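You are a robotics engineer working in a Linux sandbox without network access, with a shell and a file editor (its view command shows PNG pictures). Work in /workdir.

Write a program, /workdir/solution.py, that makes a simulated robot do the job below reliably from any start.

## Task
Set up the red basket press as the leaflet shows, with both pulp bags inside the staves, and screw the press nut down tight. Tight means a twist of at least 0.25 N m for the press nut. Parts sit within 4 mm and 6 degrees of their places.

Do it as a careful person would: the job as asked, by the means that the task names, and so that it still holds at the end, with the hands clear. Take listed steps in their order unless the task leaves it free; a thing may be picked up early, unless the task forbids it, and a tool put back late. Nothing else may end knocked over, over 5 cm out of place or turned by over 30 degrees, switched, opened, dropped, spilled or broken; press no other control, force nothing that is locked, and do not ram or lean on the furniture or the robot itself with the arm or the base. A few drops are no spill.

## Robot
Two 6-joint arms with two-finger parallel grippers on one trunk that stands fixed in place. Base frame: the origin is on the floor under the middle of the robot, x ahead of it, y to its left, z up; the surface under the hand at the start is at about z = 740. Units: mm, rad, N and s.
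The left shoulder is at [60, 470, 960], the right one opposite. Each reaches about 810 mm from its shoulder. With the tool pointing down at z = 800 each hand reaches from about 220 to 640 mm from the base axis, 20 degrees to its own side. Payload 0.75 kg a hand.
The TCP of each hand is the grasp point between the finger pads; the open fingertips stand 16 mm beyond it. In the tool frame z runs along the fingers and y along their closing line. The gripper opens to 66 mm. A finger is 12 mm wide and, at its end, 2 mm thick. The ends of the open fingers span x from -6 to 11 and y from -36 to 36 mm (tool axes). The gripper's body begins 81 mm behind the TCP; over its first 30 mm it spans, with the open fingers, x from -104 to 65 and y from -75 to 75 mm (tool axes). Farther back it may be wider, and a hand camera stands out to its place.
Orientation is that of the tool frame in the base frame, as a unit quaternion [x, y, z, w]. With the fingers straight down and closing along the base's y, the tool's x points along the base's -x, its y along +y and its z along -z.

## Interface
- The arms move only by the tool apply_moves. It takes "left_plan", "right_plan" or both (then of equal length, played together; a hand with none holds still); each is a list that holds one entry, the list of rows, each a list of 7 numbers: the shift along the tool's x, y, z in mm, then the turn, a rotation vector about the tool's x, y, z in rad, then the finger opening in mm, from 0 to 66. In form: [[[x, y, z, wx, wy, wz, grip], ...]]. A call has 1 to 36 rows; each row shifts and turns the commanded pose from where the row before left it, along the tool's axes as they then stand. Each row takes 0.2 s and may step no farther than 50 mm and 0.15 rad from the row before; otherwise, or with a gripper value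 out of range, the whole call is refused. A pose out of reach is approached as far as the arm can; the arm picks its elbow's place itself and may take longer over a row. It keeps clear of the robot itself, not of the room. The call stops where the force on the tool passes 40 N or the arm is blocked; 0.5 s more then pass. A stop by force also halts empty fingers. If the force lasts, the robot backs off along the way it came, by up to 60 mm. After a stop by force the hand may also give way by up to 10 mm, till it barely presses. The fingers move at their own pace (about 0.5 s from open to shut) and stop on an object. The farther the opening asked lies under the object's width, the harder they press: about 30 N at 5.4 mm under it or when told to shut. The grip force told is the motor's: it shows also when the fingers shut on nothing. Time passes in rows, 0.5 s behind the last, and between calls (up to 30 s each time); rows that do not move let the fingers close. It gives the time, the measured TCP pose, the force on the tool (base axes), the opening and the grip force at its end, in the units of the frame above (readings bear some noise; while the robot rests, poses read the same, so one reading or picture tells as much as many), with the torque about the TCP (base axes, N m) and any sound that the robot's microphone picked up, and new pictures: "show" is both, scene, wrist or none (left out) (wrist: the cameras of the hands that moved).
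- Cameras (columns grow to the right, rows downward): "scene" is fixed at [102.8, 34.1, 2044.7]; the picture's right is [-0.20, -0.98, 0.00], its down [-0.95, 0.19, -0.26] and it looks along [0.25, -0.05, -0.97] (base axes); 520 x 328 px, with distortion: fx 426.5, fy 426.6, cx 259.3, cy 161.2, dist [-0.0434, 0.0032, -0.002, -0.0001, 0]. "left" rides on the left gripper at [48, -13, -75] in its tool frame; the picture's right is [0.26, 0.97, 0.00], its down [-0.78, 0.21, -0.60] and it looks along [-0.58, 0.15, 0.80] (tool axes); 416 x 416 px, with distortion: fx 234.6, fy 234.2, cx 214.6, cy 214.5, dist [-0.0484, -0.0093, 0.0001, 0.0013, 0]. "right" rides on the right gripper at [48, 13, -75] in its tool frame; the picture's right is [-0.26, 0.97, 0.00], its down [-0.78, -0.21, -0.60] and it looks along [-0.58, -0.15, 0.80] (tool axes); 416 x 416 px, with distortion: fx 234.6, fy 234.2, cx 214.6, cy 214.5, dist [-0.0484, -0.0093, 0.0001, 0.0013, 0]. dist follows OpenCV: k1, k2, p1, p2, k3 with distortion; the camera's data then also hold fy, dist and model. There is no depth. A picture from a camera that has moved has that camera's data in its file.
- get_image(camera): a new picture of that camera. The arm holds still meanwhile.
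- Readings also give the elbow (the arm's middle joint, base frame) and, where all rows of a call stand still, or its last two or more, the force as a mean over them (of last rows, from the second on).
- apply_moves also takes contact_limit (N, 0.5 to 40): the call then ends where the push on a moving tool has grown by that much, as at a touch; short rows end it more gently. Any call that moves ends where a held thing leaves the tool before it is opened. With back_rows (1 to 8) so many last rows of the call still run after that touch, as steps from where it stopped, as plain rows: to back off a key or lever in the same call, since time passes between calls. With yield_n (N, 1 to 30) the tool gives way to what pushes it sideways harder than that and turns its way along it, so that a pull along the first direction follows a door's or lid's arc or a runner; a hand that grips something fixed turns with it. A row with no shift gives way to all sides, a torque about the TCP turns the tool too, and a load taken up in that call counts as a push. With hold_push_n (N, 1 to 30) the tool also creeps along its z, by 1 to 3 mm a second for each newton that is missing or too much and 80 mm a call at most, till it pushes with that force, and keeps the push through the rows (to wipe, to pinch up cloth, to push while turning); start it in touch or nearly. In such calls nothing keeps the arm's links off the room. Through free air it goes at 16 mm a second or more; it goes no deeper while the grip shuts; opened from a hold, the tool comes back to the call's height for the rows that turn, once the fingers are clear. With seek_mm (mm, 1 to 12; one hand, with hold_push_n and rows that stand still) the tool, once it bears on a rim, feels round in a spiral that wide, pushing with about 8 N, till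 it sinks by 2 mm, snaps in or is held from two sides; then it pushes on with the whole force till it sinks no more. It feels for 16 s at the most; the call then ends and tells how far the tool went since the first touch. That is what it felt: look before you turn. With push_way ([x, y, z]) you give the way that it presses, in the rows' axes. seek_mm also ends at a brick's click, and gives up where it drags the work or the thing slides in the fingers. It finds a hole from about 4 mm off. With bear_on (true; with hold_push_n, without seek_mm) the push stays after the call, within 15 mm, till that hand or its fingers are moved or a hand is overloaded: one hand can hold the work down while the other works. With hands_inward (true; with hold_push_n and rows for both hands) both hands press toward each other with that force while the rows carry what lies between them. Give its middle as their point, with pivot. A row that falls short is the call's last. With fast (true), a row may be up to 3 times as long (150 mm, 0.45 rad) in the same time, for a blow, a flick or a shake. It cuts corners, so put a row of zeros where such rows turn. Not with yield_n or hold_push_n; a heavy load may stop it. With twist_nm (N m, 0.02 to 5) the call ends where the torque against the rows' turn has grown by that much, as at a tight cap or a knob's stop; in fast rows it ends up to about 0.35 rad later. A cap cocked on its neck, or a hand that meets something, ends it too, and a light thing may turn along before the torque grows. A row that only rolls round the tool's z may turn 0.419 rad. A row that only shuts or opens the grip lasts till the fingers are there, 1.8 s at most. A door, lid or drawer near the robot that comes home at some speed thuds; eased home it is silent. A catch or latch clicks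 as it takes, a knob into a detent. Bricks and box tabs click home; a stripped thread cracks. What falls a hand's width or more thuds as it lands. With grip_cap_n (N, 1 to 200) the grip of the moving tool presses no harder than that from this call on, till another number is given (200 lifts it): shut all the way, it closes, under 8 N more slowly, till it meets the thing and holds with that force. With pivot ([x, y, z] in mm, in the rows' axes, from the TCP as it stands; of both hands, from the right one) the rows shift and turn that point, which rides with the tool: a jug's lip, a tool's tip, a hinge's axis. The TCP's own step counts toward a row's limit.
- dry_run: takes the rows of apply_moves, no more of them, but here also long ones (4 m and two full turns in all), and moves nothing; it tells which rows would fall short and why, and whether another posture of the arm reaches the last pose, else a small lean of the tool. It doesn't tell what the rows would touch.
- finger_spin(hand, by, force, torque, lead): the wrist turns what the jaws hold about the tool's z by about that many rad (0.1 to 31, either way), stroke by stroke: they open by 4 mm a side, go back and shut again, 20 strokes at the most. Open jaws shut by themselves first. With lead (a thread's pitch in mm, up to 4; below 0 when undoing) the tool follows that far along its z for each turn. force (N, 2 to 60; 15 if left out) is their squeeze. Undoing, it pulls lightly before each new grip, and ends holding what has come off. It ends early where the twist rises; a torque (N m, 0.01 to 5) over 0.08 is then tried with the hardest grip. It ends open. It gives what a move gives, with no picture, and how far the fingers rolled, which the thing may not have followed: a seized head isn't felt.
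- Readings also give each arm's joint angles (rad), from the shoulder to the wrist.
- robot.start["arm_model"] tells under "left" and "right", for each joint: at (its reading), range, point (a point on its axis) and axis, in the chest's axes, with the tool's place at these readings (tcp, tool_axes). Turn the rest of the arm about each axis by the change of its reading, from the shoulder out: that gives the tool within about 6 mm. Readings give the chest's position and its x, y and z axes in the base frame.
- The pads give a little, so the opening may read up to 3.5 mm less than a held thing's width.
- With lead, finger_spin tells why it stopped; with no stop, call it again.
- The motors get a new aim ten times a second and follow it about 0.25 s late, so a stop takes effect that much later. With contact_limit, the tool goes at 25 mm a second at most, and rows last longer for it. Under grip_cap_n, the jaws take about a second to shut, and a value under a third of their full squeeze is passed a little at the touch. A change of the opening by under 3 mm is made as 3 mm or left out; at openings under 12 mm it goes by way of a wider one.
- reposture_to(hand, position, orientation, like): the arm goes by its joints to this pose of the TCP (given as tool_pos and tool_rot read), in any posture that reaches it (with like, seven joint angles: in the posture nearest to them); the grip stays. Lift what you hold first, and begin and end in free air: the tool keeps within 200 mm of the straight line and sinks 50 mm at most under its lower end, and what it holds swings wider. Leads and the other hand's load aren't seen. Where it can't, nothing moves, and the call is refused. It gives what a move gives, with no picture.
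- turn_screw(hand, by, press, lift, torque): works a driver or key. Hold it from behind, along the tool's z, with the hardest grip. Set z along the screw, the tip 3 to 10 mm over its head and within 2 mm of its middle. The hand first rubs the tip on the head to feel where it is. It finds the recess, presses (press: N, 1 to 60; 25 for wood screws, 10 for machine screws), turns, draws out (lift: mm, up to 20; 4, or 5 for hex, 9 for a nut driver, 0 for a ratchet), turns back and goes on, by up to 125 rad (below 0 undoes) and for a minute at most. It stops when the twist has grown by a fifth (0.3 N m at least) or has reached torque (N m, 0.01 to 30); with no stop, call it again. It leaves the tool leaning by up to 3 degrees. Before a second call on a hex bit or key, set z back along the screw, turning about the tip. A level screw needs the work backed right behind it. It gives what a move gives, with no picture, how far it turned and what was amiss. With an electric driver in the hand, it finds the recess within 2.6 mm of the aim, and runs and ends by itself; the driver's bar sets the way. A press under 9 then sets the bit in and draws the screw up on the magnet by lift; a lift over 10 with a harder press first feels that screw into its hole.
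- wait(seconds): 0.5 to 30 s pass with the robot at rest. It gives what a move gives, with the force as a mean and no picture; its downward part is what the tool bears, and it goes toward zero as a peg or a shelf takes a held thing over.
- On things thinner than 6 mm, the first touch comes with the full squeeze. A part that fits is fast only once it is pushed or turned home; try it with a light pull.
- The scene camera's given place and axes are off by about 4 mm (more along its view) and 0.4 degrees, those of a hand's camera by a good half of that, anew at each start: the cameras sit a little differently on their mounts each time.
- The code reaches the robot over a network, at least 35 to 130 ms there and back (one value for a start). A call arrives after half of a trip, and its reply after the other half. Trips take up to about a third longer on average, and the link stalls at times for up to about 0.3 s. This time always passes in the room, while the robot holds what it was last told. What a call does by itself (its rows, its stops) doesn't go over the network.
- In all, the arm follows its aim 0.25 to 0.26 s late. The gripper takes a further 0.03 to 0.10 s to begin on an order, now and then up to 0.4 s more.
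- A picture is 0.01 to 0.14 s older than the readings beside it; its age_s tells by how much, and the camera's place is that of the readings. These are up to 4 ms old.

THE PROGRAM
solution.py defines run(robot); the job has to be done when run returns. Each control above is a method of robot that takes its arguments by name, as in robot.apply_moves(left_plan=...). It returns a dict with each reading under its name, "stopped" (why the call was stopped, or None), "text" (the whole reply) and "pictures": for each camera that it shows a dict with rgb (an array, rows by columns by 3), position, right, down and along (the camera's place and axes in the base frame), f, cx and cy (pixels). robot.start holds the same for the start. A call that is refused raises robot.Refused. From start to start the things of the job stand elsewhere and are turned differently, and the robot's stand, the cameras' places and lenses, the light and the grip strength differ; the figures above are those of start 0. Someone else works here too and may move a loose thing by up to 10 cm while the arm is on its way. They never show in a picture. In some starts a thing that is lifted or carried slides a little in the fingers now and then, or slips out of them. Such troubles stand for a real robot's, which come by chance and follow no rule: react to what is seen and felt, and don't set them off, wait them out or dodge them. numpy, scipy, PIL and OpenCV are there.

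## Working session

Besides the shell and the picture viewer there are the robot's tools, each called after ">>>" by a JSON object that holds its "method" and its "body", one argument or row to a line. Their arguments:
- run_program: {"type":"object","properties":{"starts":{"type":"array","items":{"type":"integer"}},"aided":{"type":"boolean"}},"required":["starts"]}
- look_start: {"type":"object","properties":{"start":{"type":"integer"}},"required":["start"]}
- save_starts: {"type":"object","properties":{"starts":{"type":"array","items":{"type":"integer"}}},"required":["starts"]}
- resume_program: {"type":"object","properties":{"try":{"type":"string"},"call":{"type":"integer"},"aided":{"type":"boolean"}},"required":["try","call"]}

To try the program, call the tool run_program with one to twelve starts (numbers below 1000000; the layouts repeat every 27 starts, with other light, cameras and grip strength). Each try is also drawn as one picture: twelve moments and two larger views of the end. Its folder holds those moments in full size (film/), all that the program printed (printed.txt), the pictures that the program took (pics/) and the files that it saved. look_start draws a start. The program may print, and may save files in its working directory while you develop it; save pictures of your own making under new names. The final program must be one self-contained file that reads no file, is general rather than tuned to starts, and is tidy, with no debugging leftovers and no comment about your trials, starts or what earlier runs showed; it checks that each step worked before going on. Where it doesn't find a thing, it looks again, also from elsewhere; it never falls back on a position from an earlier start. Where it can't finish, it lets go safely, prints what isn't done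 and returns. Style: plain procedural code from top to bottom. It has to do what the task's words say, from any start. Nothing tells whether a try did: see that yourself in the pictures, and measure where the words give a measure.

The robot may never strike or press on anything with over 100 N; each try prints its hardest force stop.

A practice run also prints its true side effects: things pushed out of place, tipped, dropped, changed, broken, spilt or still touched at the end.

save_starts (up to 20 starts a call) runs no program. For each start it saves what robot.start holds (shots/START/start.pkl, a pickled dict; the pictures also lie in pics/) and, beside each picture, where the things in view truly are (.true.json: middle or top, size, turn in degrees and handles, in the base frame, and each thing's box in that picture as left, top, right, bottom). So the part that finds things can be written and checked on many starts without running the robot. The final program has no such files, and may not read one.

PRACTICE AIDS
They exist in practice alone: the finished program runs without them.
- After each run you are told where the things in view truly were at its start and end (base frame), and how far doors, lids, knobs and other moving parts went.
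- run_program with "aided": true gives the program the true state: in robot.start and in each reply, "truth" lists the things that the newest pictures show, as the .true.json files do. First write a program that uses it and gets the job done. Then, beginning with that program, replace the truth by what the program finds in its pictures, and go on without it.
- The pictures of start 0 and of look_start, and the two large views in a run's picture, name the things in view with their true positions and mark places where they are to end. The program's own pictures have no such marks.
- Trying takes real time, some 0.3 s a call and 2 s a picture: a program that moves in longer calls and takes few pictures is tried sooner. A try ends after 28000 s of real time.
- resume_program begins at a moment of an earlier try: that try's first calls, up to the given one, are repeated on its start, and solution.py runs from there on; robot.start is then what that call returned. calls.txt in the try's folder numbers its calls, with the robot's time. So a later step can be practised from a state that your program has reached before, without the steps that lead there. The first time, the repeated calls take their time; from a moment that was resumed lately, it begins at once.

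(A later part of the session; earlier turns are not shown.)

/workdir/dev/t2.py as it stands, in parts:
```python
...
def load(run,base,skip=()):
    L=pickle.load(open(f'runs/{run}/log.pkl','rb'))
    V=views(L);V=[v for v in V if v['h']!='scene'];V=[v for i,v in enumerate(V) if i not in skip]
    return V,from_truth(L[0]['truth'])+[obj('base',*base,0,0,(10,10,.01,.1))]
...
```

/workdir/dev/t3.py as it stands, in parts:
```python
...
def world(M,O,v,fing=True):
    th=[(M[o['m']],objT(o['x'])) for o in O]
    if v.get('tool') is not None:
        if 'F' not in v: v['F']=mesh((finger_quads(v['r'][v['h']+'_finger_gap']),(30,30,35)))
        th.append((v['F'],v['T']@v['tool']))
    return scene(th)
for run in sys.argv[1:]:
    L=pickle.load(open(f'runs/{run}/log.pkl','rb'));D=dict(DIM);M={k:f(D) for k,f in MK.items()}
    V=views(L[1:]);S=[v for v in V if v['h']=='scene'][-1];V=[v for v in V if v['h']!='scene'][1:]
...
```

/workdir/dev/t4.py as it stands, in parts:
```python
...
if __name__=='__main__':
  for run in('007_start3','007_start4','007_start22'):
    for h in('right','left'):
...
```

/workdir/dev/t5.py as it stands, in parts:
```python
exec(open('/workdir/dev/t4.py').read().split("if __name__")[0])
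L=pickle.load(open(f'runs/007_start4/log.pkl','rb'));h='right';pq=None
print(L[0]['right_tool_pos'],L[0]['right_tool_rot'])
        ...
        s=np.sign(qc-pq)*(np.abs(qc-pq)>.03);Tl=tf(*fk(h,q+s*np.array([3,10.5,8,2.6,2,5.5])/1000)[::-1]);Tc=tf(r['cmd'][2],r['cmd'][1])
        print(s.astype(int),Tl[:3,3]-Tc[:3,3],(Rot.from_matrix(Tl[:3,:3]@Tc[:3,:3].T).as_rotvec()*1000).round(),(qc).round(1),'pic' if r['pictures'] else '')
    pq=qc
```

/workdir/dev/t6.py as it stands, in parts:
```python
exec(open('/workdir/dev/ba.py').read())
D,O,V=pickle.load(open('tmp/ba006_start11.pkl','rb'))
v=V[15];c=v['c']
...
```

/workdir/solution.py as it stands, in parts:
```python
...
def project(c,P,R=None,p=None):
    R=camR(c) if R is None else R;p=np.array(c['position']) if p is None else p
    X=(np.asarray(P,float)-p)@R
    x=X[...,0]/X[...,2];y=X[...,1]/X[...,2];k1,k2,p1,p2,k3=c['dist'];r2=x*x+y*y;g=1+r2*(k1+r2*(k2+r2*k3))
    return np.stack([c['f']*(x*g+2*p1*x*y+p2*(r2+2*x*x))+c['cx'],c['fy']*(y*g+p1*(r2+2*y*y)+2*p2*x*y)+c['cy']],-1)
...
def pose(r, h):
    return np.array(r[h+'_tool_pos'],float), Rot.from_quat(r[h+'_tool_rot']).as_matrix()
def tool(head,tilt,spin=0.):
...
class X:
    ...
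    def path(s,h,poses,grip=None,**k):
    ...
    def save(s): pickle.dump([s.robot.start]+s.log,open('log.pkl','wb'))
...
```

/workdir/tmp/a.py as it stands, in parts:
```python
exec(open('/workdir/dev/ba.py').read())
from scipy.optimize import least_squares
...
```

View /workdir/tmp/m.png

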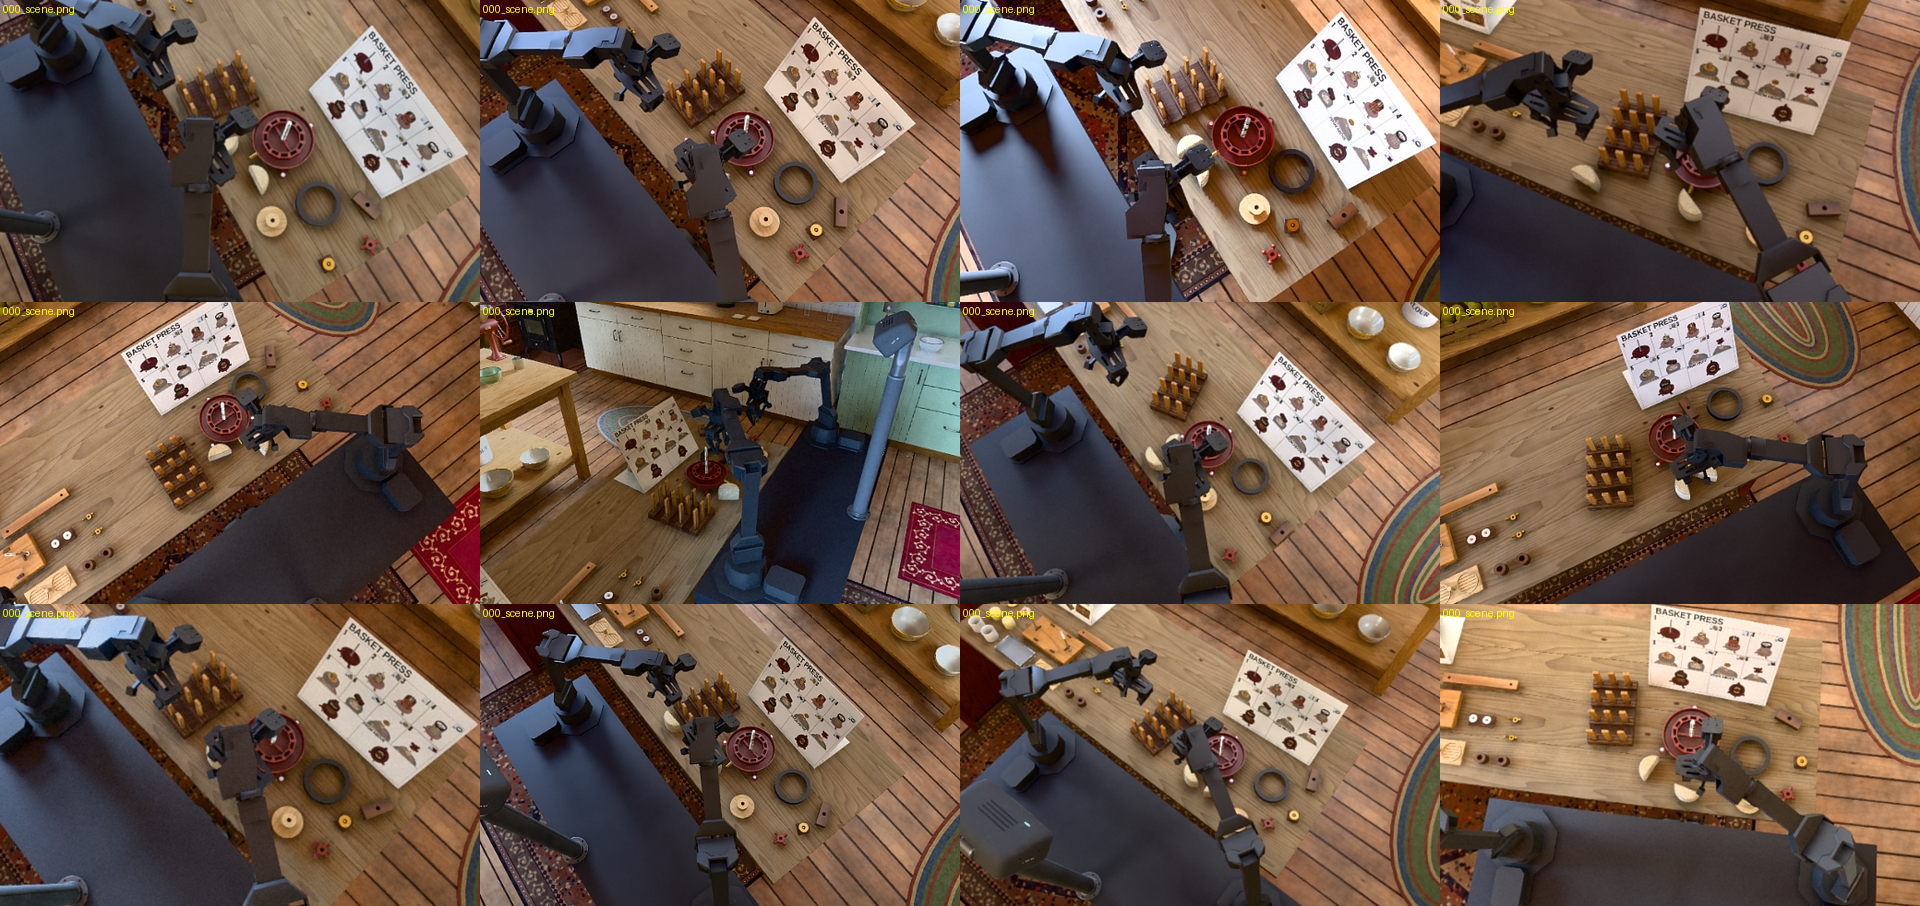

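```bash
mkdir -p /workdir/dev/src; cd /workdir/dev/src; cat > 1_geometry.py <<'E'
"""Sets up the basket press: bags, staves, hoop, plate, block, washer and nut.

Every part has a mesh. The meshes are fitted to the edges in the pictures, and one Kalman filter keeps
the poses of the parts together with the errors of the arms and of the cameras. Grips and paths are
chosen against that model, and each step is checked by sight or touch before the next one begins.
Units: mm, rad, N. Poses are 4 x 4 matrices; twists are (shift, turn) in the moving frame.
"""
import cv2
import numpy as np
from scipy.spatial.transform import Rotation

PI = np.pi
DEG = PI / 180
TABLE = 740.0
HANDS = ('left', 'right')
OTHER = {'left': 'right', 'right': 'left'}
RANDOM = np.random.default_rng(0)
norm = np.linalg.norm


# ---------------------------------------------------------------- poses

def shift(x=0.0, y=0.0, z=0.0):
    p = np.stack(np.broadcast_arrays(x, y, z), -1)
    T = np.tile(np.eye(4), p.shape[:-1] + (1, 1))
    T[..., :3, 3] = p
    return T


def spin(axis, angle):
    """A turn about 'x', 'y' or 'z'."""
    i, j = {'x': (1, 2), 'y': (2, 0), 'z': (0, 1)}[axis]
    T = np.tile(np.eye(4), np.shape(angle) + (1, 1))
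    T[..., i, i] = T[..., j, j] = np.cos(angle)
    T[..., j, i] = np.sin(angle)
    T[..., i, j] = -np.sin(angle)
    return T


def pose(rotation, position):
    T = np.eye(4)
    T[:3, :3], T[:3, 3] = rotation, position
    return T


def inverse(T):
    return np.linalg.inv(T)


def apply(T, points):
    """Points (n x 3) moved by one pose, or by each of many."""
    return np.asarray(points, float) @ np.swapaxes(T[..., :3, :3], -1, -2) + (T[:3, 3] if T.ndim == 2 else T[..., None, :3, 3])


def from_twist(v):
    return pose(Rotation.from_rotvec(v[3:]).as_matrix(), v[:3])


def to_twist(T):
    return np.r_[T[:3, 3], Rotation.from_matrix(T[:3, :3]).as_rotvec()]


def adjoint(T):
    R = T[:3, :3]
    return np.block([[R, np.cross(T[:3, 3], R.T).T], [np.zeros((3, 3)), R]])


def unit(v):
    return v / (norm(v, axis=-1, keepdims=True) + 1e-12)


def yaw_of(T):
    return np.arctan2(T[1, 0], T[0, 0])


def wrap(angle, period=2 * PI):
    return (angle + period / 2) % period - period / 2


def pointing(heading, tilt):
    """The tool pointing down, its fingers leaning by tilt toward heading and closing across it."""
    return spin('z', heading) @ spin('y', PI - np.asarray(tilt))


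def combinations(*values):
    return [a.ravel() for a in np.meshgrid(*values, indexing='ij')]


# ---------------------------------------------------------------- the arms

SHOULDER = {'left': np.array([60.0, 470, 960]), 'right': np.array([60.0, -470, 960])}
AXES = 'zyyzyz'
LINKS = np.array([[0, 0, 0], [59.55, 0, 300], [0, 0, 200], [0, 0, 100], [0, 0, 104.75], [0, 0, 95.0]])
UPPER_ARM, FOREARM, WRIST = np.hypot(59.55, 300), 300.0, 199.75
CROOK = np.arctan2(59.55, 300)
LOWEST = np.array([-2.9, -1.5, CROOK + 0.2, -2.6, 0.2, -2.93])
HIGHEST = np.array([2.9, 1.17, 2.75, 2.6, 2.1, 2.93])


def link_poses(hand, q):
    """The frames of the six joints and of the TCP."""
    T, frames = shift(*SHOULDER[hand]), []
    for j in range(6):
        frames.append(T @ spin(AXES[j], q[..., j]))
        T = frames[-1] @ shift(*LINKS[j])
    return frames + [T]


def forward(hand, q):
    return link_poses(hand, q)[-1]


def jacobian(hand, q):
    """The TCP's twist for a turn of each joint."""
    frames = link_poses(hand, q)
    back = inverse(frames[-1])
    return np.stack([adjoint(back @ F)[:, 3 + 'xyz'.index(a)] for F, a in zip(frames, AXES)], 1)


def solve_joints(hand, T):
    """Joint angles for TCP poses, with the wrist bent downward; out of reach the elbow is straight."""
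    w = T[..., :3, 3] - WRIST * T[..., :3, 2] - SHOULDER[hand]
    waist = np.arctan2(w[..., 1], w[..., 0])
    bend = np.arccos(np.clip(((w * w).sum(-1) - UPPER_ARM ** 2 - FOREARM ** 2) / (2 * UPPER_ARM * FOREARM), -1, 1))
    shoulder = (np.arctan2(np.hypot(w[..., 0], w[..., 1]), w[..., 2]) - CROOK
                - np.arctan2(FOREARM * np.sin(bend), UPPER_ARM + FOREARM * np.cos(bend)))
    M = spin('y', -shoulder - bend - CROOK) @ spin('z', -waist) @ T
    return np.stack([waist, shoulder, bend + CROOK, np.arctan2(M[..., 1, 2], M[..., 0, 2]),
                     np.arccos(np.clip(M[..., 2, 2], -1, 1)), np.arctan2(M[..., 2, 1], -M[..., 2, 0])], -1)


def joint_room(q):
    """How far the joints stay inside their usable ranges."""
    return np.minimum(q - LOWEST, HIGHEST - q).min(-1)
E
cat > 2_models.py <<'E'


# ---------------------------------------------------------------- meshes

def loft(loops):
    """Quads between closed loops that run anticlockwise, up the outside and in over the top."""
    a = np.array(loops, float)
    b = np.roll(a, -1, 1)
    return np.stack([a[:-1], b[:-1], b[1:], a[1:]], 2).reshape(-1, 4, 3)


def level(outline, z):
    return np.c_[outline, np.full(len(outline), z)]


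def circle(r, n, phase=0.0):
    a = np.arange(n) * 2 * PI / n + phase
    return r * np.c_[np.cos(a), np.sin(a)]


def rectangle(x0, x1, y0, y1):
    return np.array([[x1, y1], [x0, y1], [x0, y0], [x1, y0]], float)


def lathe(profile, n=32, phase=0.0):
    return loft([level(circle(r, n, phase), z) for r, z in profile])


def prism(outline, z0, z1):
    middle = outline * 0 + outline.mean(0)
    return loft([level(middle, z0), level(outline, z0), level(outline, z1), level(middle, z1)])


def box(x0, x1, y0, y1, z0, z1):
    return prism(rectangle(x0, x1, y0, y1), z0, z1)


def around(quads, n):
    return np.concatenate([apply(spin('z', 2 * PI * i / n), quads) for i in range(n)])


def normals(quads):
    return unit(np.cross(quads[:, 2] - quads[:, 0], quads[:, 3] - quads[:, 1]))


def mesh(*pieces):
    """Faces and edges from pieces: (quads, colour, how far their edges are trusted)."""
    quads = np.concatenate([p[0] for p in pieces])
    colour = np.concatenate([np.tile(np.array(p[1], float), (len(p[0]), 1)) for p in pieces])
    trust = np.concatenate([np.full(len(p[0]), p[2]) for p in pieces])
    shared = {}
    for face, corners in enumerate(np.round(quads + 1e-4, 2)):
        for k in range(4):
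            a, b = tuple(corners[k]), tuple(corners[(k + 1) % 4])
            if a != b:
                shared.setdefault((min(a, b), max(a, b)), []).append(face)
    ends = np.array(list(shared))
    faces = np.array([(f[0], f[-1]) for f in shared.values()])
    sides = normals(quads)[faces]
    flat = np.where(faces[:, 0] == faces[:, 1], 0, (sides[:, 0] * sides[:, 1]).sum(1))
    keep = (flat < 0.9999) & (trust[faces].max(1) > 0)
    return dict(quads=quads, colour=colour, ends=ends[keep], sides=sides[keep], sharp=flat[keep] < 0.75,
                trust=trust[faces].max(1)[keep])


def merged(placed):
    """One mesh from (mesh, pose) pairs."""
    moved = [dict(m, quads=apply(T, m['quads']), ends=apply(T, m['ends']), sides=m['sides'] @ T[:3, :3].T) for m, T in placed]
    return {key: np.concatenate([m[key] for m in moved]) for key in moved[0]}


def slab(x0, x1, y0, y1, z0, z1, inner=-1e3, outer=1e3, lean=0.0):
    """A solid for clearance checks: a box, cut to the ring between two radii and leant about y."""
    return np.array([x0, y0, z0]), np.array([x1, y1, z1]), inner, outer, lean


def ring(inner, outer, z0, z1):
    return slab(-1e3, 1e3, -1e3, 1e3, z0, z1, inner or -1e3, outer)


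def surface_points(quads, spacing):
    """Points on the quads, about that far apart."""
    points = []
    for a, b, c, d in quads:
        u, v = combinations(*[np.linspace(0, 1, int(max(norm(p - q), norm(r - s)) / spacing * 1.5) + 2)
                              for p, q, r, s in ((a, b, d, c), (a, d, b, c))])
        points.append(np.c_[(1 - u) * (1 - v), u * (1 - v), u * v, (1 - u) * v] @ np.array([a, b, c, d]))
    points = np.concatenate(points)
    points = points[np.argsort(-norm(points - points.mean(0), axis=1))]
    return points[np.unique(np.round(points / spacing), axis=0, return_index=True)[1]]


# ---------------------------------------------------------------- the parts of the press

WOOD, RED, OAK, PINE = (150, 118, 85), (185, 72, 62), (205, 140, 60), (225, 175, 115)
IRON, WALNUT, BRASS, CLOTH = (75, 70, 72), (105, 62, 42), (225, 165, 45), (225, 205, 160)
WHITE, BLACK, HOLE = (235, 228, 222), (42, 42, 50), (45, 15, 10)
FLOOR, RIM, SOCKET_RADIUS, SPINDLE_TOP = 30.0, 56.0, 56.3, 190.0
STAVE_LENGTH, BAG_HEIGHT, LEAFLET_LEAN = 110.0, 70.0, 0.497
RACK_SLOTS = shift(*combinations(66 * np.arange(-1.5, 2), 50.0 * np.arange(-1, 2), [8.0]))


def base_mesh():
    corner, t = 1 / np.cos(PI / 12), np.tan(PI / 12)
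    cell = np.array([[65.4, 65.4 * t], [47.7, 47.7 * t], [47.7, -47.7 * t], [65.4, -65.4 * t]])
    socket = rectangle(SOCKET_RADIUS - 5.45, SOCKET_RADIUS + 5.45, -11.1, 11.1)
    return mesh((lathe([(95.8, 28.5), (95.8, 45.3), (92.7, 45.3), (92.7, FLOOR)], 48), RED, 1),
                (lathe([(92.7, FLOOR), (0, FLOOR)], 48), (150, 75, 72), 0),
                (lathe([(65.4 * corner, FLOOR), (65.4 * corner, RIM)], 12, PI / 12), RED, 1),
                (lathe([(47.7 * corner, RIM), (47.7 * corner, FLOOR)], 12, PI / 12), RED, 1),
                (around(loft([level(cell, RIM), level(socket, RIM)]), 12), RED, 1),
                (around(loft([level(socket, RIM), level(socket, FLOOR)]), 12), HOLE, 1),
                (box(-4.4, 4.4, -47.7, 47.7, FLOOR, 42), RED, 0.3),
                (lathe([(5.9, 42), (5.9, SPINDLE_TOP), (0, SPINDLE_TOP)], 24), WHITE, 0.5),
                (around(lathe([(6, 4), (6, 7), (0, 7)], 6) + [117, 0, 0], 3), WHITE, 0.1),
                (around(lathe([(14, 0), (14, 4), (0, 4)], 8) + [117, 0, 0], 3), (120, 50, 48), 0))


def bag_mesh():
    a = np.linspace(-1, 1, 17) * np.arccos(8.2 / 45.2)
    return mesh((prism(45.2 * np.c_[np.cos(a), np.sin(a)] - [26.7, 0], 0, BAG_HEIGHT) + [26.7, 0, 0], CLOTH, 0.5))


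def nut_mesh():
    ball = lathe([(6.8 * np.sin(t), -6.8 * np.cos(t)) for t in np.linspace(0, PI, 7)], 12) + [23.5, 0, 0]
    neck = apply(spin('y', PI / 2), lathe([(5, 13), (5, 23.5)], 10))
    return mesh((lathe([(6.5, 0), (14, 0), (14, 22), (6.5, 22)], 24), RED, 1), (lathe([(6.5, 22), (6.5, 0)], 24), HOLE, 1),
                (around(np.concatenate([ball, neck]) + [0, 0, 13.7], 4), (165, 55, 45), 1))


def bore(r, height, colour):
    return lathe([(r, height), (r, 0)], 24), colour, 1


# For each kind: its mesh, its solids, its colour and the turn about z that leaves it the same (0: any).
KINDS = {
    'base': (base_mesh(), [ring(0, 96, 0, FLOOR), ring(92, 96, 0, 46), ring(47.5, 67, 0, RIM), ring(0, 6, 0, SPINDLE_TOP),
                           slab(-4.5, 4.5, -48, 48, 0, 42), ring(0, 131, 0, 9), slab(-120, -90, -6, 6, 20, 40)], RED, 2 * PI),
    'bag': (bag_mesh(), [slab(8.2, 46, -46, 46, 0, BAG_HEIGHT, outer=45.2)], CLOTH, 2 * PI),
    'stave': (mesh((box(-5, 5, -10.5, 10.5, 0, STAVE_LENGTH), OAK, 1)), [slab(-5, 5, -10.5, 10.5, 0, STAVE_LENGTH)], OAK, PI),
    'hoop': (mesh((lathe([(68, 0), (68, 22), (53.6, 22), (53.6, 19)], 48), IRON, 1),
                  (lathe([(53.6, 19), (64, 19), (64, 0), (68, 0)], 48), (40, 38, 40), 0)),
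             [ring(64, 68, 0, 22), ring(53.6, 68, 19, 22)], IRON, 0),
    'plate': (mesh((lathe([(6.7, 0), (45, 0), (45, 14), (20, 14), (20, 50), (6.7, 50)], 36), PINE, 1), bore(6.7, 50, (70, 40, 15))),
              [ring(0, 45, 0, 14), ring(0, 20, 0, 50)], PINE, 0),
    'block': (mesh((box(-18, 18, -44, 44, 0, 24), (125, 78, 58), 1), (lathe([(6.8, 24.05), (0, 24.05)], 20), HOLE, 1)),
              [slab(-18, 18, -44, 44, 0, 24)], (125, 78, 58), PI),
    'washer': (mesh((lathe([(6.5, 0), (17, 0), (17, 6), (6.5, 6)]), BRASS, 1), bore(6.5, 6, (80, 50, 10))),
               [ring(0, 17, 0, 6)], BRASS, 0),
    'stand': (mesh((box(-20, 20, -20, 20, 0, 6), WALNUT, 1), (lathe([(9, 6), (9, 16), (0, 16)], 12), WALNUT, 0)),
              [ring(0, 28, 0, 6), ring(0, 9, 0, 16)], WALNUT, PI / 2),
    'nut': (nut_mesh(), [ring(0, 14, 0, 22), slab(-30.3, 30.3, -6.8, 6.8, 7, 20.5), slab(-6.8, 6.8, -30.3, 30.3, 7, 20.5)],
            RED, PI / 2),
    'rack': (mesh((box(-114.5, 114.5, -77.5, 77.5, 0, 8), WALNUT, 0.2),
                  *[(box(x - 15.5, x + 15.5, -77.5, 77.5, 8, 30), WALNUT, 0.2) for x in 66 * np.arange(-1.5, 2)]),
             [slab(-115, 115, -78, 78, 0, 30)], WALNUT, PI),
    'leaflet': (mesh((apply(spin('y', LEAFLET_LEAN), box(0, 2, -210, 210, 0, 304)), WHITE, 0.3)),
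                [slab(0, 6, -212, 212, 0, 306, lean=LEAFLET_LEAN), slab(0, 185, -212, 212, 0, 4)], WHITE, 2 * PI),
}
KINDS = {kind: dict(zip(('mesh', 'solids', 'colour', 'period'), entry)) for kind, entry in KINDS.items()}
for entry in KINDS.values():
    corners = entry['mesh']['quads'].reshape(-1, 3)
    entry['middle'] = (corners.min(0) + corners.max(0)) / 2
    entry['radius'] = norm(corners - entry['middle'], axis=1).max()


# ---------------------------------------------------------------- the shape of the hands

# Cross-sections of a finger: z, x from, x to, and y from, y to beyond half the opening.
FINGER = np.array([[-81, -20, 20, 7, 30], [-60, -18, 26, 7, 27], [-51, -17, 31, 6, 27], [-43, -15, 29, 5.5, 26],
                   [-39, -14, 24, 5, 24], [-8, -6, 17, 2, 11], [16, 2.5, 12, 0, 2.5]])
FINGER_POINTS = surface_points(loft([level(rectangle(*s[1:]), s[0]) for s in FINGER[4:]]), 6)
FINGER_ROOTS = np.array([[x, 17, z, 12] for x, z in ((-6, -48), (6, -48), (19, -50), (-8, -70), (10, -70))])
HAND_BALLS = np.array([[x, y, -97, 19] for x in (-14, 8) for y in np.linspace(-58, 58, 6)]
                      + [[-50, 0, -110, 20], [-80, -9, -112, 26], [-80, 9, -112, 26], [0, 0, -135, 38], [0, 0, -170, 34],
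                         [0, 0, -200, 34], [30, 0, -100, 14]], float)
CAMERA_BALL = {'left': [53, -14, -83, 17], 'right': [53, 14, -83, 17]}


def hand_balls(hand, gap):
    """Balls (x, y, z, radius) that cover the hand, in the tool frame."""
    finger = np.r_[np.c_[FINGER_POINTS, np.zeros(len(FINGER_POINTS))], FINGER_ROOTS] + [0, gap / 2, 0, 0]
    return np.r_[finger, finger * [1, -1, 1, 1], HAND_BALLS, [CAMERA_BALL[hand]]]


def hand_quads(gap):
    """What a hand hides from a camera, a little oversize."""
    sections = FINGER + [0, -1.2, 1.2, -1.2, 1.2] + np.r_[np.zeros((6, 5)), [[1.5, 0, 0, 0, 0]]]
    fingers = [loft([level(rectangle(x0, x1, *sorted((side * (gap / 2 + y0), side * (gap / 2 + y1)))), z)
                     for z, x0, x1, y0, y1 in sections]) for side in (1, -1)]
    return np.concatenate(fingers + [box(-32, 26, -75, 75, -113, -82), box(-104, -32, -24, 24, -135, -88),
                                     box(-30, 30, -35, 35, -215, -113), box(26, 66, -28, 28, -110, -84)])
E
cat > 3_vision.py <<'E'


# ---------------------------------------------------------------- what is believed, and how firmly

# A thing (or camera) has a pose in its parent's frame and six places in the covariance. An arm has twelve:
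# the fixed offsets of its joint readings, and a slack that changes as it moves.
THINGS, ARMS, NOW = {}, {}, {}
JOINT_OFFSETS = np.array([1.2, 0.7, 0.7, 3.5, 2, 3.5]) * DEG
JOINT_SLACK = np.array([1, 1, 1.5, 3, 3, 3]) * 1e-3


def frame(name):
    """The pose of a hand, camera or thing, and how its twist depends on the filter's errors."""
    J = np.zeros((6, len(NOW['cov'])))
    if name == 'table':
        return np.eye(4), J
    if name in ARMS:
        arm = ARMS[name]
        q = arm['q'] + arm['offset'] + arm['slack']
        J[:, arm['at']] = np.tile(jacobian(name, q), 2)
        return forward(name, q), J
    thing = THINGS[name]
    T, J = frame(thing['parent'])
    J = adjoint(inverse(thing['T'])) @ J
    J[:, thing['at']] += np.eye(6)
    return T @ thing['T'], J


def where(name):
    if name == 'table':
        return np.eye(4)
    if name in ARMS:
        return forward(name, ARMS[name]['q'] + ARMS[name]['offset'] + ARMS[name]['slack'])
    return where(THINGS[name]['parent']) @ THINGS[name]['T']


def new_places(sd):
    n = len(NOW['cov'])
    NOW['cov'] = np.pad(NOW['cov'], (0, len(sd)))
    NOW['cov'][n:, n:] = np.diag(np.square(sd))
    return slice(n, n + len(sd))


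def spread(sd, about=np.eye(4)):
    """The covariance of a thing's twist, from deviations along the axes of a frame on it."""
    A = adjoint(about) * sd
    return A @ A.T


def put(name, parent, T, cov):
    """Believes afresh that the thing has this pose in its parent's frame."""
    if name not in THINGS:
        THINGS[name] = dict(kind=name.split()[0], at=new_places(np.zeros(6)))
    at = THINGS[name]['at']
    THINGS[name].update(parent=parent, T=T, lost=False)
    NOW['cov'][at, :] = NOW['cov'][:, at] = 0
    NOW['cov'][at, at] = cov


def loosen(name, cov):
    at = THINGS[name]['at']
    NOW['cov'][at, at] += cov


def relative(name, to):
    """The pose of a thing in another frame, and how it depends on the filter's errors."""
    (T, J), (To, Jo) = frame(name), frame(to)
    T = inverse(To) @ T
    return T, J - adjoint(inverse(T)) @ Jo


def correct(H, information, pull, noise):
    """The Kalman step for evidence on the twist H x, given as information and gradient."""
    PH = NOW['cov'] @ H.T
    gain = inverse(np.eye(6) + information @ (H @ PH + noise))
    x = PH @ gain @ pull
    cov = NOW['cov'] - PH @ gain @ information @ PH.T
    NOW['cov'] = (cov + cov.T) / 2
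    for arm in ARMS.values():
        arm['offset'] = arm['offset'] + x[arm['at']][:6]
        arm['slack'] = arm['slack'] + x[arm['at']][6:]
    for thing in THINGS.values():
        thing['T'] = thing['T'] @ from_twist(x[thing['at']])


def note_readings(reply):
    """Takes in the readings of a reply; the slack is forgotten as far as the arm has moved."""
    NOW['reply'] = reply
    for hand, arm in ARMS.items():
        q = solve_joints(hand, pose(Rotation.from_quat(reply[hand + '_tool_rot']).as_matrix(), reply[hand + '_tool_pos']))
        kept = np.exp(-np.abs(q - arm['q']).max() / 0.6)
        at = slice(arm['at'].start + 6, arm['at'].stop)
        NOW['cov'][at, :] *= kept
        NOW['cov'][:, at] *= kept
        NOW['cov'][at, at] += np.diag(JOINT_SLACK ** 2 * (1 - kept ** 2))
        arm.update(q=q, slack=arm['slack'] * kept, gap=reply[hand + '_finger_gap'])


def camera_pose(picture):
    u, _, v = np.linalg.svd(np.array([picture['right'], picture['down'], picture['along']]).T)
    return pose(u @ v, picture['position'])


def begin_beliefs(start):
    THINGS.clear()
    NOW.update(cov=np.zeros((0, 0)), lens={})
    for hand in HANDS:
        ARMS[hand] = dict(at=new_places(np.r_[JOINT_OFFSETS, JOINT_SLACK]), q=np.zeros(6), offset=np.zeros(6), slack=np.zeros(6))
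    note_readings(start)
    for name, picture in start['pictures'].items():
        parent = name if name in HANDS else 'table'
        sd = [2.5, 2.5, 4.5, 0.005, 0.005, 0.005] if name in HANDS else [4, 4, 8, 0.007, 0.007, 0.007]
        put('camera ' + name, parent, inverse(where(parent)) @ camera_pose(picture), spread(sd))
        NOW['lens'][name] = dict(picture, rgb=None, size=picture['rgb'].shape[1::-1])


def parts(but=()):
    return [name for name, thing in THINGS.items() if thing['kind'] in KINDS and not thing['lost'] and name not in but]


def kind_of(name):
    return KINDS[name.split()[0]]


def children(name):
    return [child for child in parts() if THINGS[child]['parent'] == name]


def middle_of(name):
    return apply(where(name), kind_of(name)['middle'])


# ---------------------------------------------------------------- pictures and what they should show

def view_of(name, picture):
    rgb = picture['rgb'].astype(np.float32)
    return dict(picture, name=name, rgb=rgb, size=rgb.shape[1::-1], linear=cv2.GaussianBlur(((rgb + 8) / 263) ** 2.2, (0, 0), 0.5))


def pixels(lens, X):
    """Where points in the camera's frame show in its picture."""
    k1, k2, p1, p2, k3 = lens['dist']
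    x, y = X[..., 0] / np.maximum(X[..., 2], 1), X[..., 1] / np.maximum(X[..., 2], 1)
    r2 = np.minimum(x * x + y * y, 2.2)
    g = 1 + r2 * (k1 + r2 * (k2 + r2 * k3))
    return np.stack([lens['f'] * (x * g + 2 * p1 * x * y + p2 * (r2 + 2 * x * x)) + lens['cx'],
                     lens['fy'] * (y * g + p1 * (r2 + 2 * y * y) + 2 * p2 * x * y) + lens['cy']], -1)


def in_picture(lens, uv, border=3):
    return (uv > border).all(-1) & (uv < np.array(lens['size']) - 1 - border).all(-1)


def arm_quads(hand):
    frames = link_poses(hand, ARMS[hand]['q'] + ARMS[hand]['offset'])
    return np.concatenate([apply(where(hand), hand_quads(ARMS[hand]['gap'])), apply(frames[0], box(-50, 50, -55, 55, -130, 30)),
                           apply(frames[1], box(-25, 60, -45, 45, -20, 325)), apply(frames[2], box(-30, 30, -45, 45, -25, 310))])


def backdrop(but=()):
    """Faces and colours of the arms and of all known parts."""
    arms = np.concatenate([arm_quads(hand) for hand in HANDS])
    shapes = [(apply(where(name), kind_of(name)['mesh']['quads']), kind_of(name)['mesh']['colour']) for name in parts(but)]
    return [np.concatenate(a) for a in zip((arms, np.tile(BLACK, (len(arms), 1))), *shapes)]


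def cast(eye, rays, quads, colours):
    """The distance and the colour that each ray meets."""
    V = quads - eye
    N = normals(quads)
    offset = (N * V[:, 0]).sum(1)
    axis = unit(rays.mean(0))
    centre = V.mean(1)
    width = np.arcsin(np.minimum(norm(V - centre[:, None], axis=2).max(1) / norm(centre, axis=1), 1))
    near = np.arccos(np.clip(unit(centre) @ axis, -1, 1)) < np.arccos(min((rays @ axis).min(), 1)) + width * (1 + (width > 1.5))
    facing = np.flatnonzero((offset < 0) & near)
    distance = np.where(rays[:, 2] < -1e-3, (TABLE - eye[2]) / np.minimum(rays[:, 2], -1e-3), 5e3)
    face = np.full(len(rays), -1)
    walls, r = np.cross(np.roll(V[facing], -1, 1), V[facing]).astype(np.float32), rays.astype(np.float32)
    i, j = np.nonzero((r @ walls[:, 0].T >= 0) & (r @ walls[:, 2].T >= 0))
    hit = ((r[i] * walls[j, 1]).sum(1) >= 0) & ((r[i] * walls[j, 3]).sum(1) >= 0)
    i, j = i[hit], facing[j[hit]]
    far = offset[j] / np.minimum((rays[i] * N[j]).sum(1), -1e-9)
    order = [k for k in np.argsort(-far) if far[k] < distance[i[k]]]
    distance[i[order]], face[i[order]] = far[order], j[order]
    return distance, np.where(face[:, None] < 0, WOOD, colours[face] * (0.66 + 0.34 * N[face, 2:]))


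def edge_samples(lens, camera, shape, T, others, most=500):
    """Points on the edges of a mesh that the camera should see, with the step of colour across each."""
    eye = camera[:3, 3]
    local_eye = apply(inverse(T), eye)
    a, b = shape['ends'][:, 0], shape['ends'][:, 1]
    front = ((local_eye - a)[:, None] * shape['sides']).sum(2) > 0
    sight = (a + b) / 2 - local_eye
    length = norm(np.cross(b - a, unit(sight)), axis=1) / norm(sight, axis=1) * lens['f']
    length *= np.where(shape['sharp'], front.any(1), front[:, 0] != front[:, 1])
    count = np.diff(np.r_[0, np.floor(np.cumsum(length) / max(2.5, length.sum() / most) + 0.5)]).astype(int)
    e = np.repeat(np.arange(len(a)), count)
    t = (np.arange(len(e)) - np.repeat(np.cumsum(count) - count, count) + 0.5) / count[e]
    points = a[e] + (b - a)[e] * t[:, None]
    seen = inverse(camera) @ T
    uv = pixels(lens, apply(seen, points))
    ok = in_picture(lens, uv) & (apply(seen, points)[:, 2] > 10)
    if ok.sum() < 6:
        return None
    e, points, uv = e[ok], points[ok], uv[ok]
    along = unit(b - a)[e]
    across = unit(pixels(lens, apply(seen, points + 0.2 * along)) - uv)[:, ::-1] * [-1, 1]
    side = unit(np.cross(points - local_eye, along))
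    side *= np.sign(((pixels(lens, apply(seen, points + 0.2 * side)) - uv) * across).sum(1))[:, None]
    rays = np.concatenate([unit(points - local_eye) + side * k / lens['f'] for k in (-0.15, 0.15, -1.3, 1.3)]) @ T[:3, :3].T
    met, colour = cast(eye, unit(rays), np.r_[others[0], apply(T, shape['quads'])], np.r_[others[1], shape['colour']])
    met, colour = met.reshape(4, -1), np.log(colour.reshape(4, -1, 3) + 20)
    step = colour[3] - colour[2]
    ok = ((met[:2].min(0) > norm(points - local_eye, axis=1) * 0.996 - 2.5) & (norm(step, axis=1) > 0.12)
          & (norm(colour[1] - colour[0] - step, axis=1) < 0.4))
    if ok.sum() < 6:
        return None
    points, uv = points[ok], uv[ok]
    motion = np.stack([pixels(lens, apply(seen @ from_twist(d), points)) - uv for d in 1e-4 * np.eye(6)], 2) / 1e-4
    return dict(points=points, uv=uv, across=across[ok], step=unit(step[ok]), trust=shape['trust'][e[ok]], motion=motion,
                share=ok.sum() / count.sum())


def edge_peaks(view, samples, reach):
    """Offsets and strengths of the strongest edges across each sample."""
    offsets = np.arange(-reach - 0.5, reach + 0.51, 0.5)
    across = samples['across']
    profile = 0
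    for k in (-1, 0, 1):
        at = ((samples['uv'] + k * across[:, ::-1] * [1, -1])[:, None] + offsets[:, None] * across[:, None]).astype(np.float32)
        profile = profile + cv2.remap(view['linear'], at[..., 0], at[..., 1], cv2.INTER_CUBIC, borderMode=cv2.BORDER_REPLICATE) / 3
    mean = profile.mean(1, keepdims=True) + 0.02
    slope = (profile[:, 2:] - profile[:, :-2]) / mean / 2.2
    strength = np.maximum((slope * samples['step'][:, None]).sum(2), 0.3 * norm(slope, axis=2))
    gain = (mean / (cv2.blur(profile, (9, 1))[:, 2:-2] + 0.02)).mean(2)
    a, b, c = strength[:, :-2], strength[:, 1:-1], strength[:, 2:]
    height = np.where((b >= a) & (b > c), b, 0) * gain
    best = np.arange(len(b))[:, None], np.argsort(-height, 1)[:, :4]
    return offsets[2:-2][best[1]] + 0.25 * (a - c)[best] / np.minimum((a - 2 * b + c)[best], -1e-9) * (height[best] > 0), height[best]


def gradients(view, blur):
    """The relative change of each colour along the columns and rows, with a blank border of 80 px."""
    if blur not in view:
        soft = cv2.GaussianBlur(view['rgb'], (0, 0), blur)
        g = np.stack(np.gradient(soft, axis=(1, 0)), 2) / (cv2.GaussianBlur(soft, (0, 0), 2) + 20)[:, :, None]
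        view[blur] = np.pad(g.reshape(g.shape[:2] + (6,)) * np.float32(blur / 0.12), ((80, 80), (80, 80), (0, 0)))
    return view[blur]


def edge_filters(samples, keep):
    return (samples['across'][keep][:, :, None] * samples['step'][keep][:, None]).reshape(-1, 6).astype(np.float32)


def coarse_twist(view, samples, cov):
    """The likeliest twist within the prior, by drawing ever closer round the best draws."""
    keep = slice(None, None, len(samples['uv']) // 150 + 1)
    motion, filters, trust = samples['motion'][keep], edge_filters(samples, keep), samples['trust'][keep]
    values, vectors = np.linalg.eigh(cov)
    root = vectors * np.sqrt(np.maximum(values, 0))
    motion = (motion @ root).astype(np.float32)
    reach = np.sqrt((motion ** 2).sum((1, 2)).mean())
    draws = RANDOM.normal(size=(int(np.clip(150 * reach, 300, 4000)), 6)) * 1.3
    width = min(reach / 3, 4.0)
    while True:
        G = gradients(view, 2.0 if width > 2 else 1.2)
        at = np.rint(samples['uv'][keep][..., None] + motion @ draws.T.astype(np.float32) + 80).astype(int)
        response = G[np.clip(at[:, 1], 0, G.shape[0] - 1), np.clip(at[:, 0], 0, G.shape[1] - 1)] @ filters[:, :, None]
        score = trust @ np.tanh(np.maximum(response[..., 0], 0)) / trust.sum() - 0.004 * (draws ** 2).sum(1)
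        best = draws[np.argsort(-score)[:12]]
        if width < 0.7:
            return root @ best[0]
        flat = motion.reshape(-1, 6)
        steps = np.linalg.cholesky(inverse(flat.T @ flat / len(motion) / (0.6 * width) ** 2 + 2 * np.eye(6)))
        draws = np.r_[best, np.repeat(best, 40, 0) + RANDOM.normal(size=(480, 6)) @ steps.T]
        width *= 0.65


def fit_edges(view, camera, shape, T, cov, others):
    """Fits a mesh to the picture near the pose T. Gives the twist, the evidence and the match (0 to 1)."""
    samples = edge_samples(view, camera, shape, T, others)
    if samples is None:
        return None
    x = np.zeros(6)
    if np.einsum('nij,jk,nik->n', samples['motion'], cov, samples['motion']).mean() > 1.5 ** 2:
        x = coarse_twist(view, samples, cov)
    for reach, widths in ((5, (2, 1.5, 1.2, 1)), (3, (1, 0.8, 0.7, 0.7))):
        samples = edge_samples(view, camera, shape, T @ from_twist(x), others, 900)
        if samples is None:
            return None
        offsets, heights = edge_peaks(view, samples, reach)
        J = np.einsum('ni,nij->nj', samples['across'], samples['motion'])
        offsets = offsets + (J @ x)[:, None]
        merit = heights ** 2 / (heights ** 2 + 0.12 ** 2) * np.sqrt(heights / (heights.max(1, keepdims=True) + 1e-9))
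        for width in widths:
            like = merit * np.exp(-0.5 * ((offsets - (J @ x)[:, None]) / width) ** 2)
            total = like.sum(1)
            found = total / (total + 0.15)
            weight = found * samples['trust'] / width ** 2 / 3
            information, pull = J.T @ (J * weight[:, None]), J.T @ (weight * (like * offsets).sum(1) / (total + 1e-12))
            scaled = np.linalg.solve(np.eye(6) + information @ cov, pull)
            x = cov @ scaled
    return dict(twist=x, information=information, pull=pull, match=np.average(found, weights=samples['trust']),
                surprise=x @ scaled, count=len(found), share=samples['share'], uv=samples['uv'])


def shape_of(name):
    """The mesh to look for, and the parts in it: the rack is seen together with its staves."""
    if name != 'rack':
        return kind_of(name)['mesh'], [name]
    staves = [THINGS[s]['T'] for s in children(name)] if name in THINGS else RACK_SLOTS
    return merged([(KINDS['rack']['mesh'], np.eye(4))] + [(KINDS['stave']['mesh'], T) for T in staves]), [name] + children(name)


def measure(view, name, doubt=0.0):
    """Fits a known part in a picture, allowing it this much further covariance, and changes no belief."""
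    camera = 'camera ' + view['name']
    H = relative(name, camera)[1]
    shape, members = shape_of(name)
    noise = spread([0.1, 0.1, 0.1, 0.001, 0.001, 0.001])
    fit = fit_edges(view, where(camera), shape, where(name), H @ NOW['cov'] @ H.T + noise + doubt, backdrop(members))
    if fit is not None:
        fit.update(name=name, H=H, doubt=doubt, noise=noise + np.diag((0.04 * fit['twist']) ** 2))
    trace_fit(view, name, fit)  #D
    return fit


def convincing(fit, match=0.55):
    return fit is not None and fit['count'] >= 20 and fit['match'] > match + 0.1 * (fit['count'] < 40) and fit['surprise'] < 30


def accept(fit):
    loosen(fit['name'], fit['doubt'])
    correct(fit['H'], fit['information'], fit['pull'], fit['noise'])


def observe(view, name, doubt=0.0):
    """Updates the beliefs from the part's edges, if they are where they should be."""
    fit = measure(view, name, doubt)
    if convincing(fit):
        accept(fit)
    return convincing(fit)
E
cat > ../build.py <<'E'
"""usage: build.py [final] [main.py]  -> solution.py (dev build keeps #D lines and adds dev/trace.py)"""
import sys,glob,re
final='final' in sys.argv[1:];extra=[a for a in sys.argv[1:] if a.endswith('.py')]
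def source(final=False,extra=()):
    s=''.join(open(f).read() for f in sorted(glob.glob('/workdir/dev/src/*.py')))
    if final: return ''.join(l for l in s.splitlines(True) if not l.rstrip().endswith('#D'))
    return s+'\n\n'+open('/workdir/dev/trace.py').read()+''.join('\n\n'+open(f).read() for f in extra)
if __name__=='__main__':
    s=source(final,extra);compile(s,'solution.py','exec');open('/workdir/solution.py','w').write(s);print(len(s.splitlines()),'lines')
E
cat > ../trace.py <<'E'
import pickle, os, time, copy, gzip
np.set_printoptions(precision=2, suppress=True, linewidth=170)
TRACE = dict(file=None, calls=0, fits=[])
def log(*a):
    if TRACE['file']: print(*a, file=TRACE['file'], flush=True)
def trace_fit(view, name, fit):
    if fit is None: log('   fit', view['name'], name, None); return
    log('   fit', view['name'], name, 'n=%d sh=%.2f m=%.2f s=%.1f' % (fit['count'], fit['share'], fit['match'], fit['surprise']), fit['twist'] * [1, 1, 1, 57.3, 57.3, 57.3], '' if convincing(fit) else 'NO')
    TRACE['fits'].append((TRACE['calls'], view['name'], name, fit['uv'].astype(np.float32), convincing(fit)))
E
cat > ../dl.py <<'E'
import sys,json,glob
sys.path.insert(0,'/workdir/dev')
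from build import source
exec(compile(source(),'/workdir/tmp/dev_src.py','exec'));open('/workdir/tmp/dev_src.py','w').write(source())
from PIL import Image
def tile(ims,cols,out='/workdir/tmp/m.png'):
    h=max(i.shape[0] for i in ims);w=max(i.shape[1] for i in ims);W=np.zeros((h*((len(ims)+cols-1)//cols),w*min(cols,len(ims)),3),np.uint8)
    for k,i in enumerate(ims): W[k//cols*h:k//cols*h+i.shape[0],k%cols*w:k%cols*w+i.shape[1]]=i
    Image.fromarray(W).save(out)
def overlay(rgb,pts,sc=2,text=''):
    im=cv2.resize(np.asarray(rgb).astype(np.uint8),None,fx=sc,fy=sc,interpolation=cv2.INTER_CUBIC)
    for uv,col in pts:
        for u in uv: cv2.circle(im,(int((u[0]+.5)*sc*8-4),int((u[1]+.5)*sc*8-4)),6,col,-1,cv2.LINE_AA,3)
    if rgb.shape[0]==rgb.shape[1]: im=np.ascontiguousarray(im[::-1,::-1])
    cv2.putText(im,text,(4,16),0,.55,(255,255,0),1,cv2.LINE_AA)
    return im
E
cd /workdir; export OMP_NUM_THREADS=1 OPENBLAS_NUM_THREADS=1; cat > dev/u1.py <<'E'
exec(open('/workdir/dev/dl.py').read())
run=sys.argv[1];L=pickle.load(open(f'runs/{run}/log.pkl','rb'));TRACE['file']=sys.stdout if len(sys.argv)>2 else None
begin_beliefs(L[0]);B={'007_start3':(470,0),'007_start4':(470,-50),'007_start22':(520,-50),'006_start11':(470,-100)}[run]
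put('base','table',shift(B[0]+4,B[1]-5,740),spread([10,10,.1,.001,.001,.05]))
for i,t in enumerate(L[0]['truth']):
    k=t['name'].split()[-1]
    if k in('hoop','plate'): put(k,'table',shift(t['centre'][0]+3,t['centre'][1]-2,740),spread([8,8,.1,.001,.001,0]))
S=np.array([t['centre'] for t in L[0]['truth'] if 'stave' in t['name']]);yaw=[t['yaw'] for t in L[0]['truth'] if 'stave' in t['name']][0]
put('rack','table',shift(*S.mean(0)[:2],740)@spin('z',np.radians(yaw+90)),spread([8,8,.1,.001,.001,.05]))
for i,T in enumerate(RACK_SLOTS): put(f'stave {i}','rack',T,spread([.3,.3,.1,.003,.003,.01]))
n=0;t0=time.time();cnt={'left':0,'right':0,'scene':0}
for r in L[1:]:
    note_readings(r)
    for h,c in sorted(r['pictures'].items(),reverse=True):
        cnt[h]+=1
        if cnt[h]>14: continue
        v=view_of(h,c);out=[]
        for name in('base','hoop','plate','rack'):
            f=measure(v,name);n+=1
            if convincing(f): accept(f)
            out.append('%s %s'%(name,'-' if f is None else '%d %.2f %.0f%s'%(f['count'],f['match'],f['surprise'],'' if convincing(f) else '!')))
        if h!='scene':
            J=frame(h)[1];sd=np.sqrt(np.diag(J@NOW['cov']@J.T))
            print(h,'; '.join(out),ARMS[h]['offset']/DEG,THINGS['camera '+h]['T'][:3,3],sd[:3])
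print(n,time.time()-t0,[(k,where(k)[:2,3],yaw_of(where(k))/DEG) for k in('base','hoop','plate','rack')],S.mean(0),yaw+90,[t['centre'] for t in L[0]['truth'][-2:]])
E
python dev/u1.py 007_start4
```

```text
right base -; hoop 51 0.71 1; plate 65 0.83 2; rack - [ 0.49 -0.11  0.01 -2.88 -0.48  0.13] [ 47.19  14.89 -76.15] [2.88 3.34 3.62]
right base 408 0.67 1; hoop 210 0.74 2; plate 131 0.79 0; rack 212 0.69 0 [ 0.88  0.13 -0.04 -3.21 -0.42  0.24] [ 47.14  14.85 -76.55] [2.59 2.36 2.18]
right base 465 0.65 1; hoop 142 0.64 1; plate 92 0.81 1; rack 410 0.69 5 [ 1.2  -0.12 -0.02 -3.62 -0.12  0.98] [ 47.91  14.45 -76.09] [2.63 1.84 1.37]
right base 460 0.67 1; hoop 85 0.73 0; plate 112 0.80 0; rack 128 0.73 0 [ 1.24  0.01 -0.16 -3.62 -0.08  0.98] [ 48.37  14.7  -76.33] [1.59 2.08 0.93]
right base 157 0.55 0; hoop 116 0.70 1; plate 58 0.76 1; rack - [ 1.2  -0.03 -0.14 -3.62 -0.1   0.95] [ 48.19  14.53 -76.23] [1.16 2.51 1.11]
right base 208 0.57 1; hoop 61 0.79 0; plate 88 0.79 0; rack 228 0.65 2 [ 1.24  0.05 -0.22 -3.61 -0.1   0.97] [ 48.45  14.4  -76.5 ] [1.69 1.72 0.92]
right base 83 0.51 0!; hoop 42 0.73 0; plate 102 0.79 0; rack 87 0.64 0 [ 1.23  0.06 -0.21 -3.6  -0.12  0.95] [ 48.4   14.45 -76.61] [1.19 1.96 0.88]
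right base 540 0.63 2; hoop 90 0.81 0; plate 94 0.81 0; rack 162 0.62 2 [ 1.22  0.11 -0.19 -3.64 -0.15  0.94] [ 49.01  14.67 -77.22] [2.45 0.99 1.02]
right base 472 0.64 0; hoop 146 0.68 0; plate 116 0.83 0; rack 386 0.70 1 [ 1.25  0.06 -0.13 -3.65 -0.17  0.98] [ 48.87  14.69 -77.1 ] [1.49 1.44 0.68]
right base 469 0.64 0; hoop 143 0.69 0; plate 115 0.83 0; rack 384 0.70 0 [ 1.25  0.03 -0.1  -3.66 -0.18  0.99] [ 48.79  14.69 -76.97] [1.49 1.43 0.65]
right base 466 0.65 1; hoop 144 0.68 0; plate 114 0.80 0; rack 381 0.70 0 [ 1.25  0.03 -0.11 -3.65 -0.17  0.99] [ 48.76  14.7  -76.92] [1.47 1.42 0.64]
right base 468 0.65 0; hoop 142 0.70 0; plate 115 0.82 0; rack 383 0.70 0 [ 1.25  0.02 -0.1  -3.66 -0.18  1.  ] [ 48.74  14.73 -76.89] [1.47 1.41 0.64]
right base 468 0.64 0; hoop 145 0.70 0; plate 114 0.80 0; rack 382 0.69 0 [ 1.25  0.   -0.09 -3.65 -0.18  1.  ] [ 48.71  14.73 -76.84] [1.45 1.41 0.64]
right base 424 0.66 0; hoop 154 0.68 0; plate 110 0.81 0; rack 344 0.69 0 [ 1.25  0.   -0.1  -3.67 -0.18  1.  ] [ 48.7   14.8  -76.82] [1.72 1.17 0.65]
left base -; hoop -; plate -; rack 165 0.71 5 [ 0.21  0.36 -0.14 -2.11  1.79  4.78] [ 46.33 -11.82 -75.18] [2.98 2.93 3.23]
left base 479 0.72 3; hoop 92 0.82 1; plate 65 0.85 0; rack 313 0.63 3 [ 1.37  0.06 -0.   -2.52  2.13  5.79] [ 47.43 -11.85 -75.68] [2.34 1.7  2.95]
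left base 526 0.69 1; hoop 94 0.81 0; plate 68 0.84 0; rack 382 0.67 2 [ 1.3  -0.06 -0.1  -2.53  2.33  5.66] [ 48.16 -11.69 -74.43] [2.01 1.49 1.72]
left base 334 0.74 0; hoop 73 0.76 0; plate 10 0.85 0!; rack 372 0.65 2 [ 1.31 -0.2   0.03 -2.55  2.35  5.63] [ 48.09 -11.64 -73.78] [1.37 1.17 1.23]
left base 202 0.62 2; hoop 44 0.75 0; plate -; rack 210 0.59 2 [ 1.43 -0.07 -0.33 -2.49  2.61  5.77] [ 47.58 -12.19 -72.88] [1.19 0.91 0.78]
left base 147 0.73 0; hoop -; plate -; rack 217 0.71 4 [ 1.33 -0.07 -0.45 -2.53  2.8   5.67] [ 48.25 -11.57 -72.75] [0.73 0.89 0.95]
left base 19 0.15 0!; hoop -; plate 27 0.86 0; rack 190 0.70 0 [ 1.35 -0.08 -0.43 -2.53  2.81  5.67] [ 48.16 -11.64 -72.74] [0.72 0.86 0.82]
left base 489 0.69 1; hoop 122 0.83 1; plate -; rack 169 0.68 1 [ 1.34 -0.07 -0.42 -2.52  2.8   5.66] [ 48.26 -11.81 -72.87] [0.6  0.81 0.82]
left base 496 0.69 0; hoop 109 0.83 0; plate 9 0.86 0!; rack 282 0.70 1 [ 1.34 -0.11 -0.4  -2.53  2.79  5.64] [ 48.24 -11.69 -72.69] [0.64 0.77 0.71]
left base 498 0.70 0; hoop 107 0.84 0; plate 6 0.86 0!; rack 295 0.71 1 [ 1.34 -0.14 -0.38 -2.53  2.78  5.66] [ 48.16 -11.61 -72.59] [0.63 0.76 0.67]
left base 493 0.70 1; hoop 109 0.83 0; plate 6 0.86 0!; rack 309 0.72 1 [ 1.35 -0.15 -0.37 -2.54  2.78  5.68] [ 48.12 -11.6  -72.54] [0.63 0.75 0.66]
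left base 498 0.69 0; hoop 107 0.83 0; plate 7 0.86 0!; rack 317 0.71 0 [ 1.35 -0.15 -0.37 -2.55  2.78  5.69] [ 48.13 -11.59 -72.56] [0.63 0.75 0.66]
left base 499 0.70 0; hoop 107 0.83 0; plate 7 0.81 0!; rack 313 0.71 0 [ 1.35 -0.16 -0.37 -2.56  2.78  5.69] [ 48.11 -11.56 -72.55] [0.62 0.75 0.65]
left base 398 0.68 1; hoop 95 0.81 0; plate 51 0.85 0; rack 493 0.72 0 [ 1.35 -0.15 -0.37 -2.54  2.77  5.68] [ 48.09 -11.56 -72.54] [0.58 0.7  0.5 ]
120 5.5267229080200195 [('base', array([467.38, -48.66]), np.float64(0.5214169690845247)), ('hoop', array([ 553.23, -258.05]), np.float64(1.2051750925248337e-06)), ('plate', array([ 345.43, -269.32]), np.float64(-6.900741152252067e-07)), ('rack', array([445.09, 188.86]), np.float64(20.308363483020326))] [449.83 187.25 803.  ] 20.0 [[554.0, -260.0, 751.0], [346.0, -269.0, 765.0]]
```

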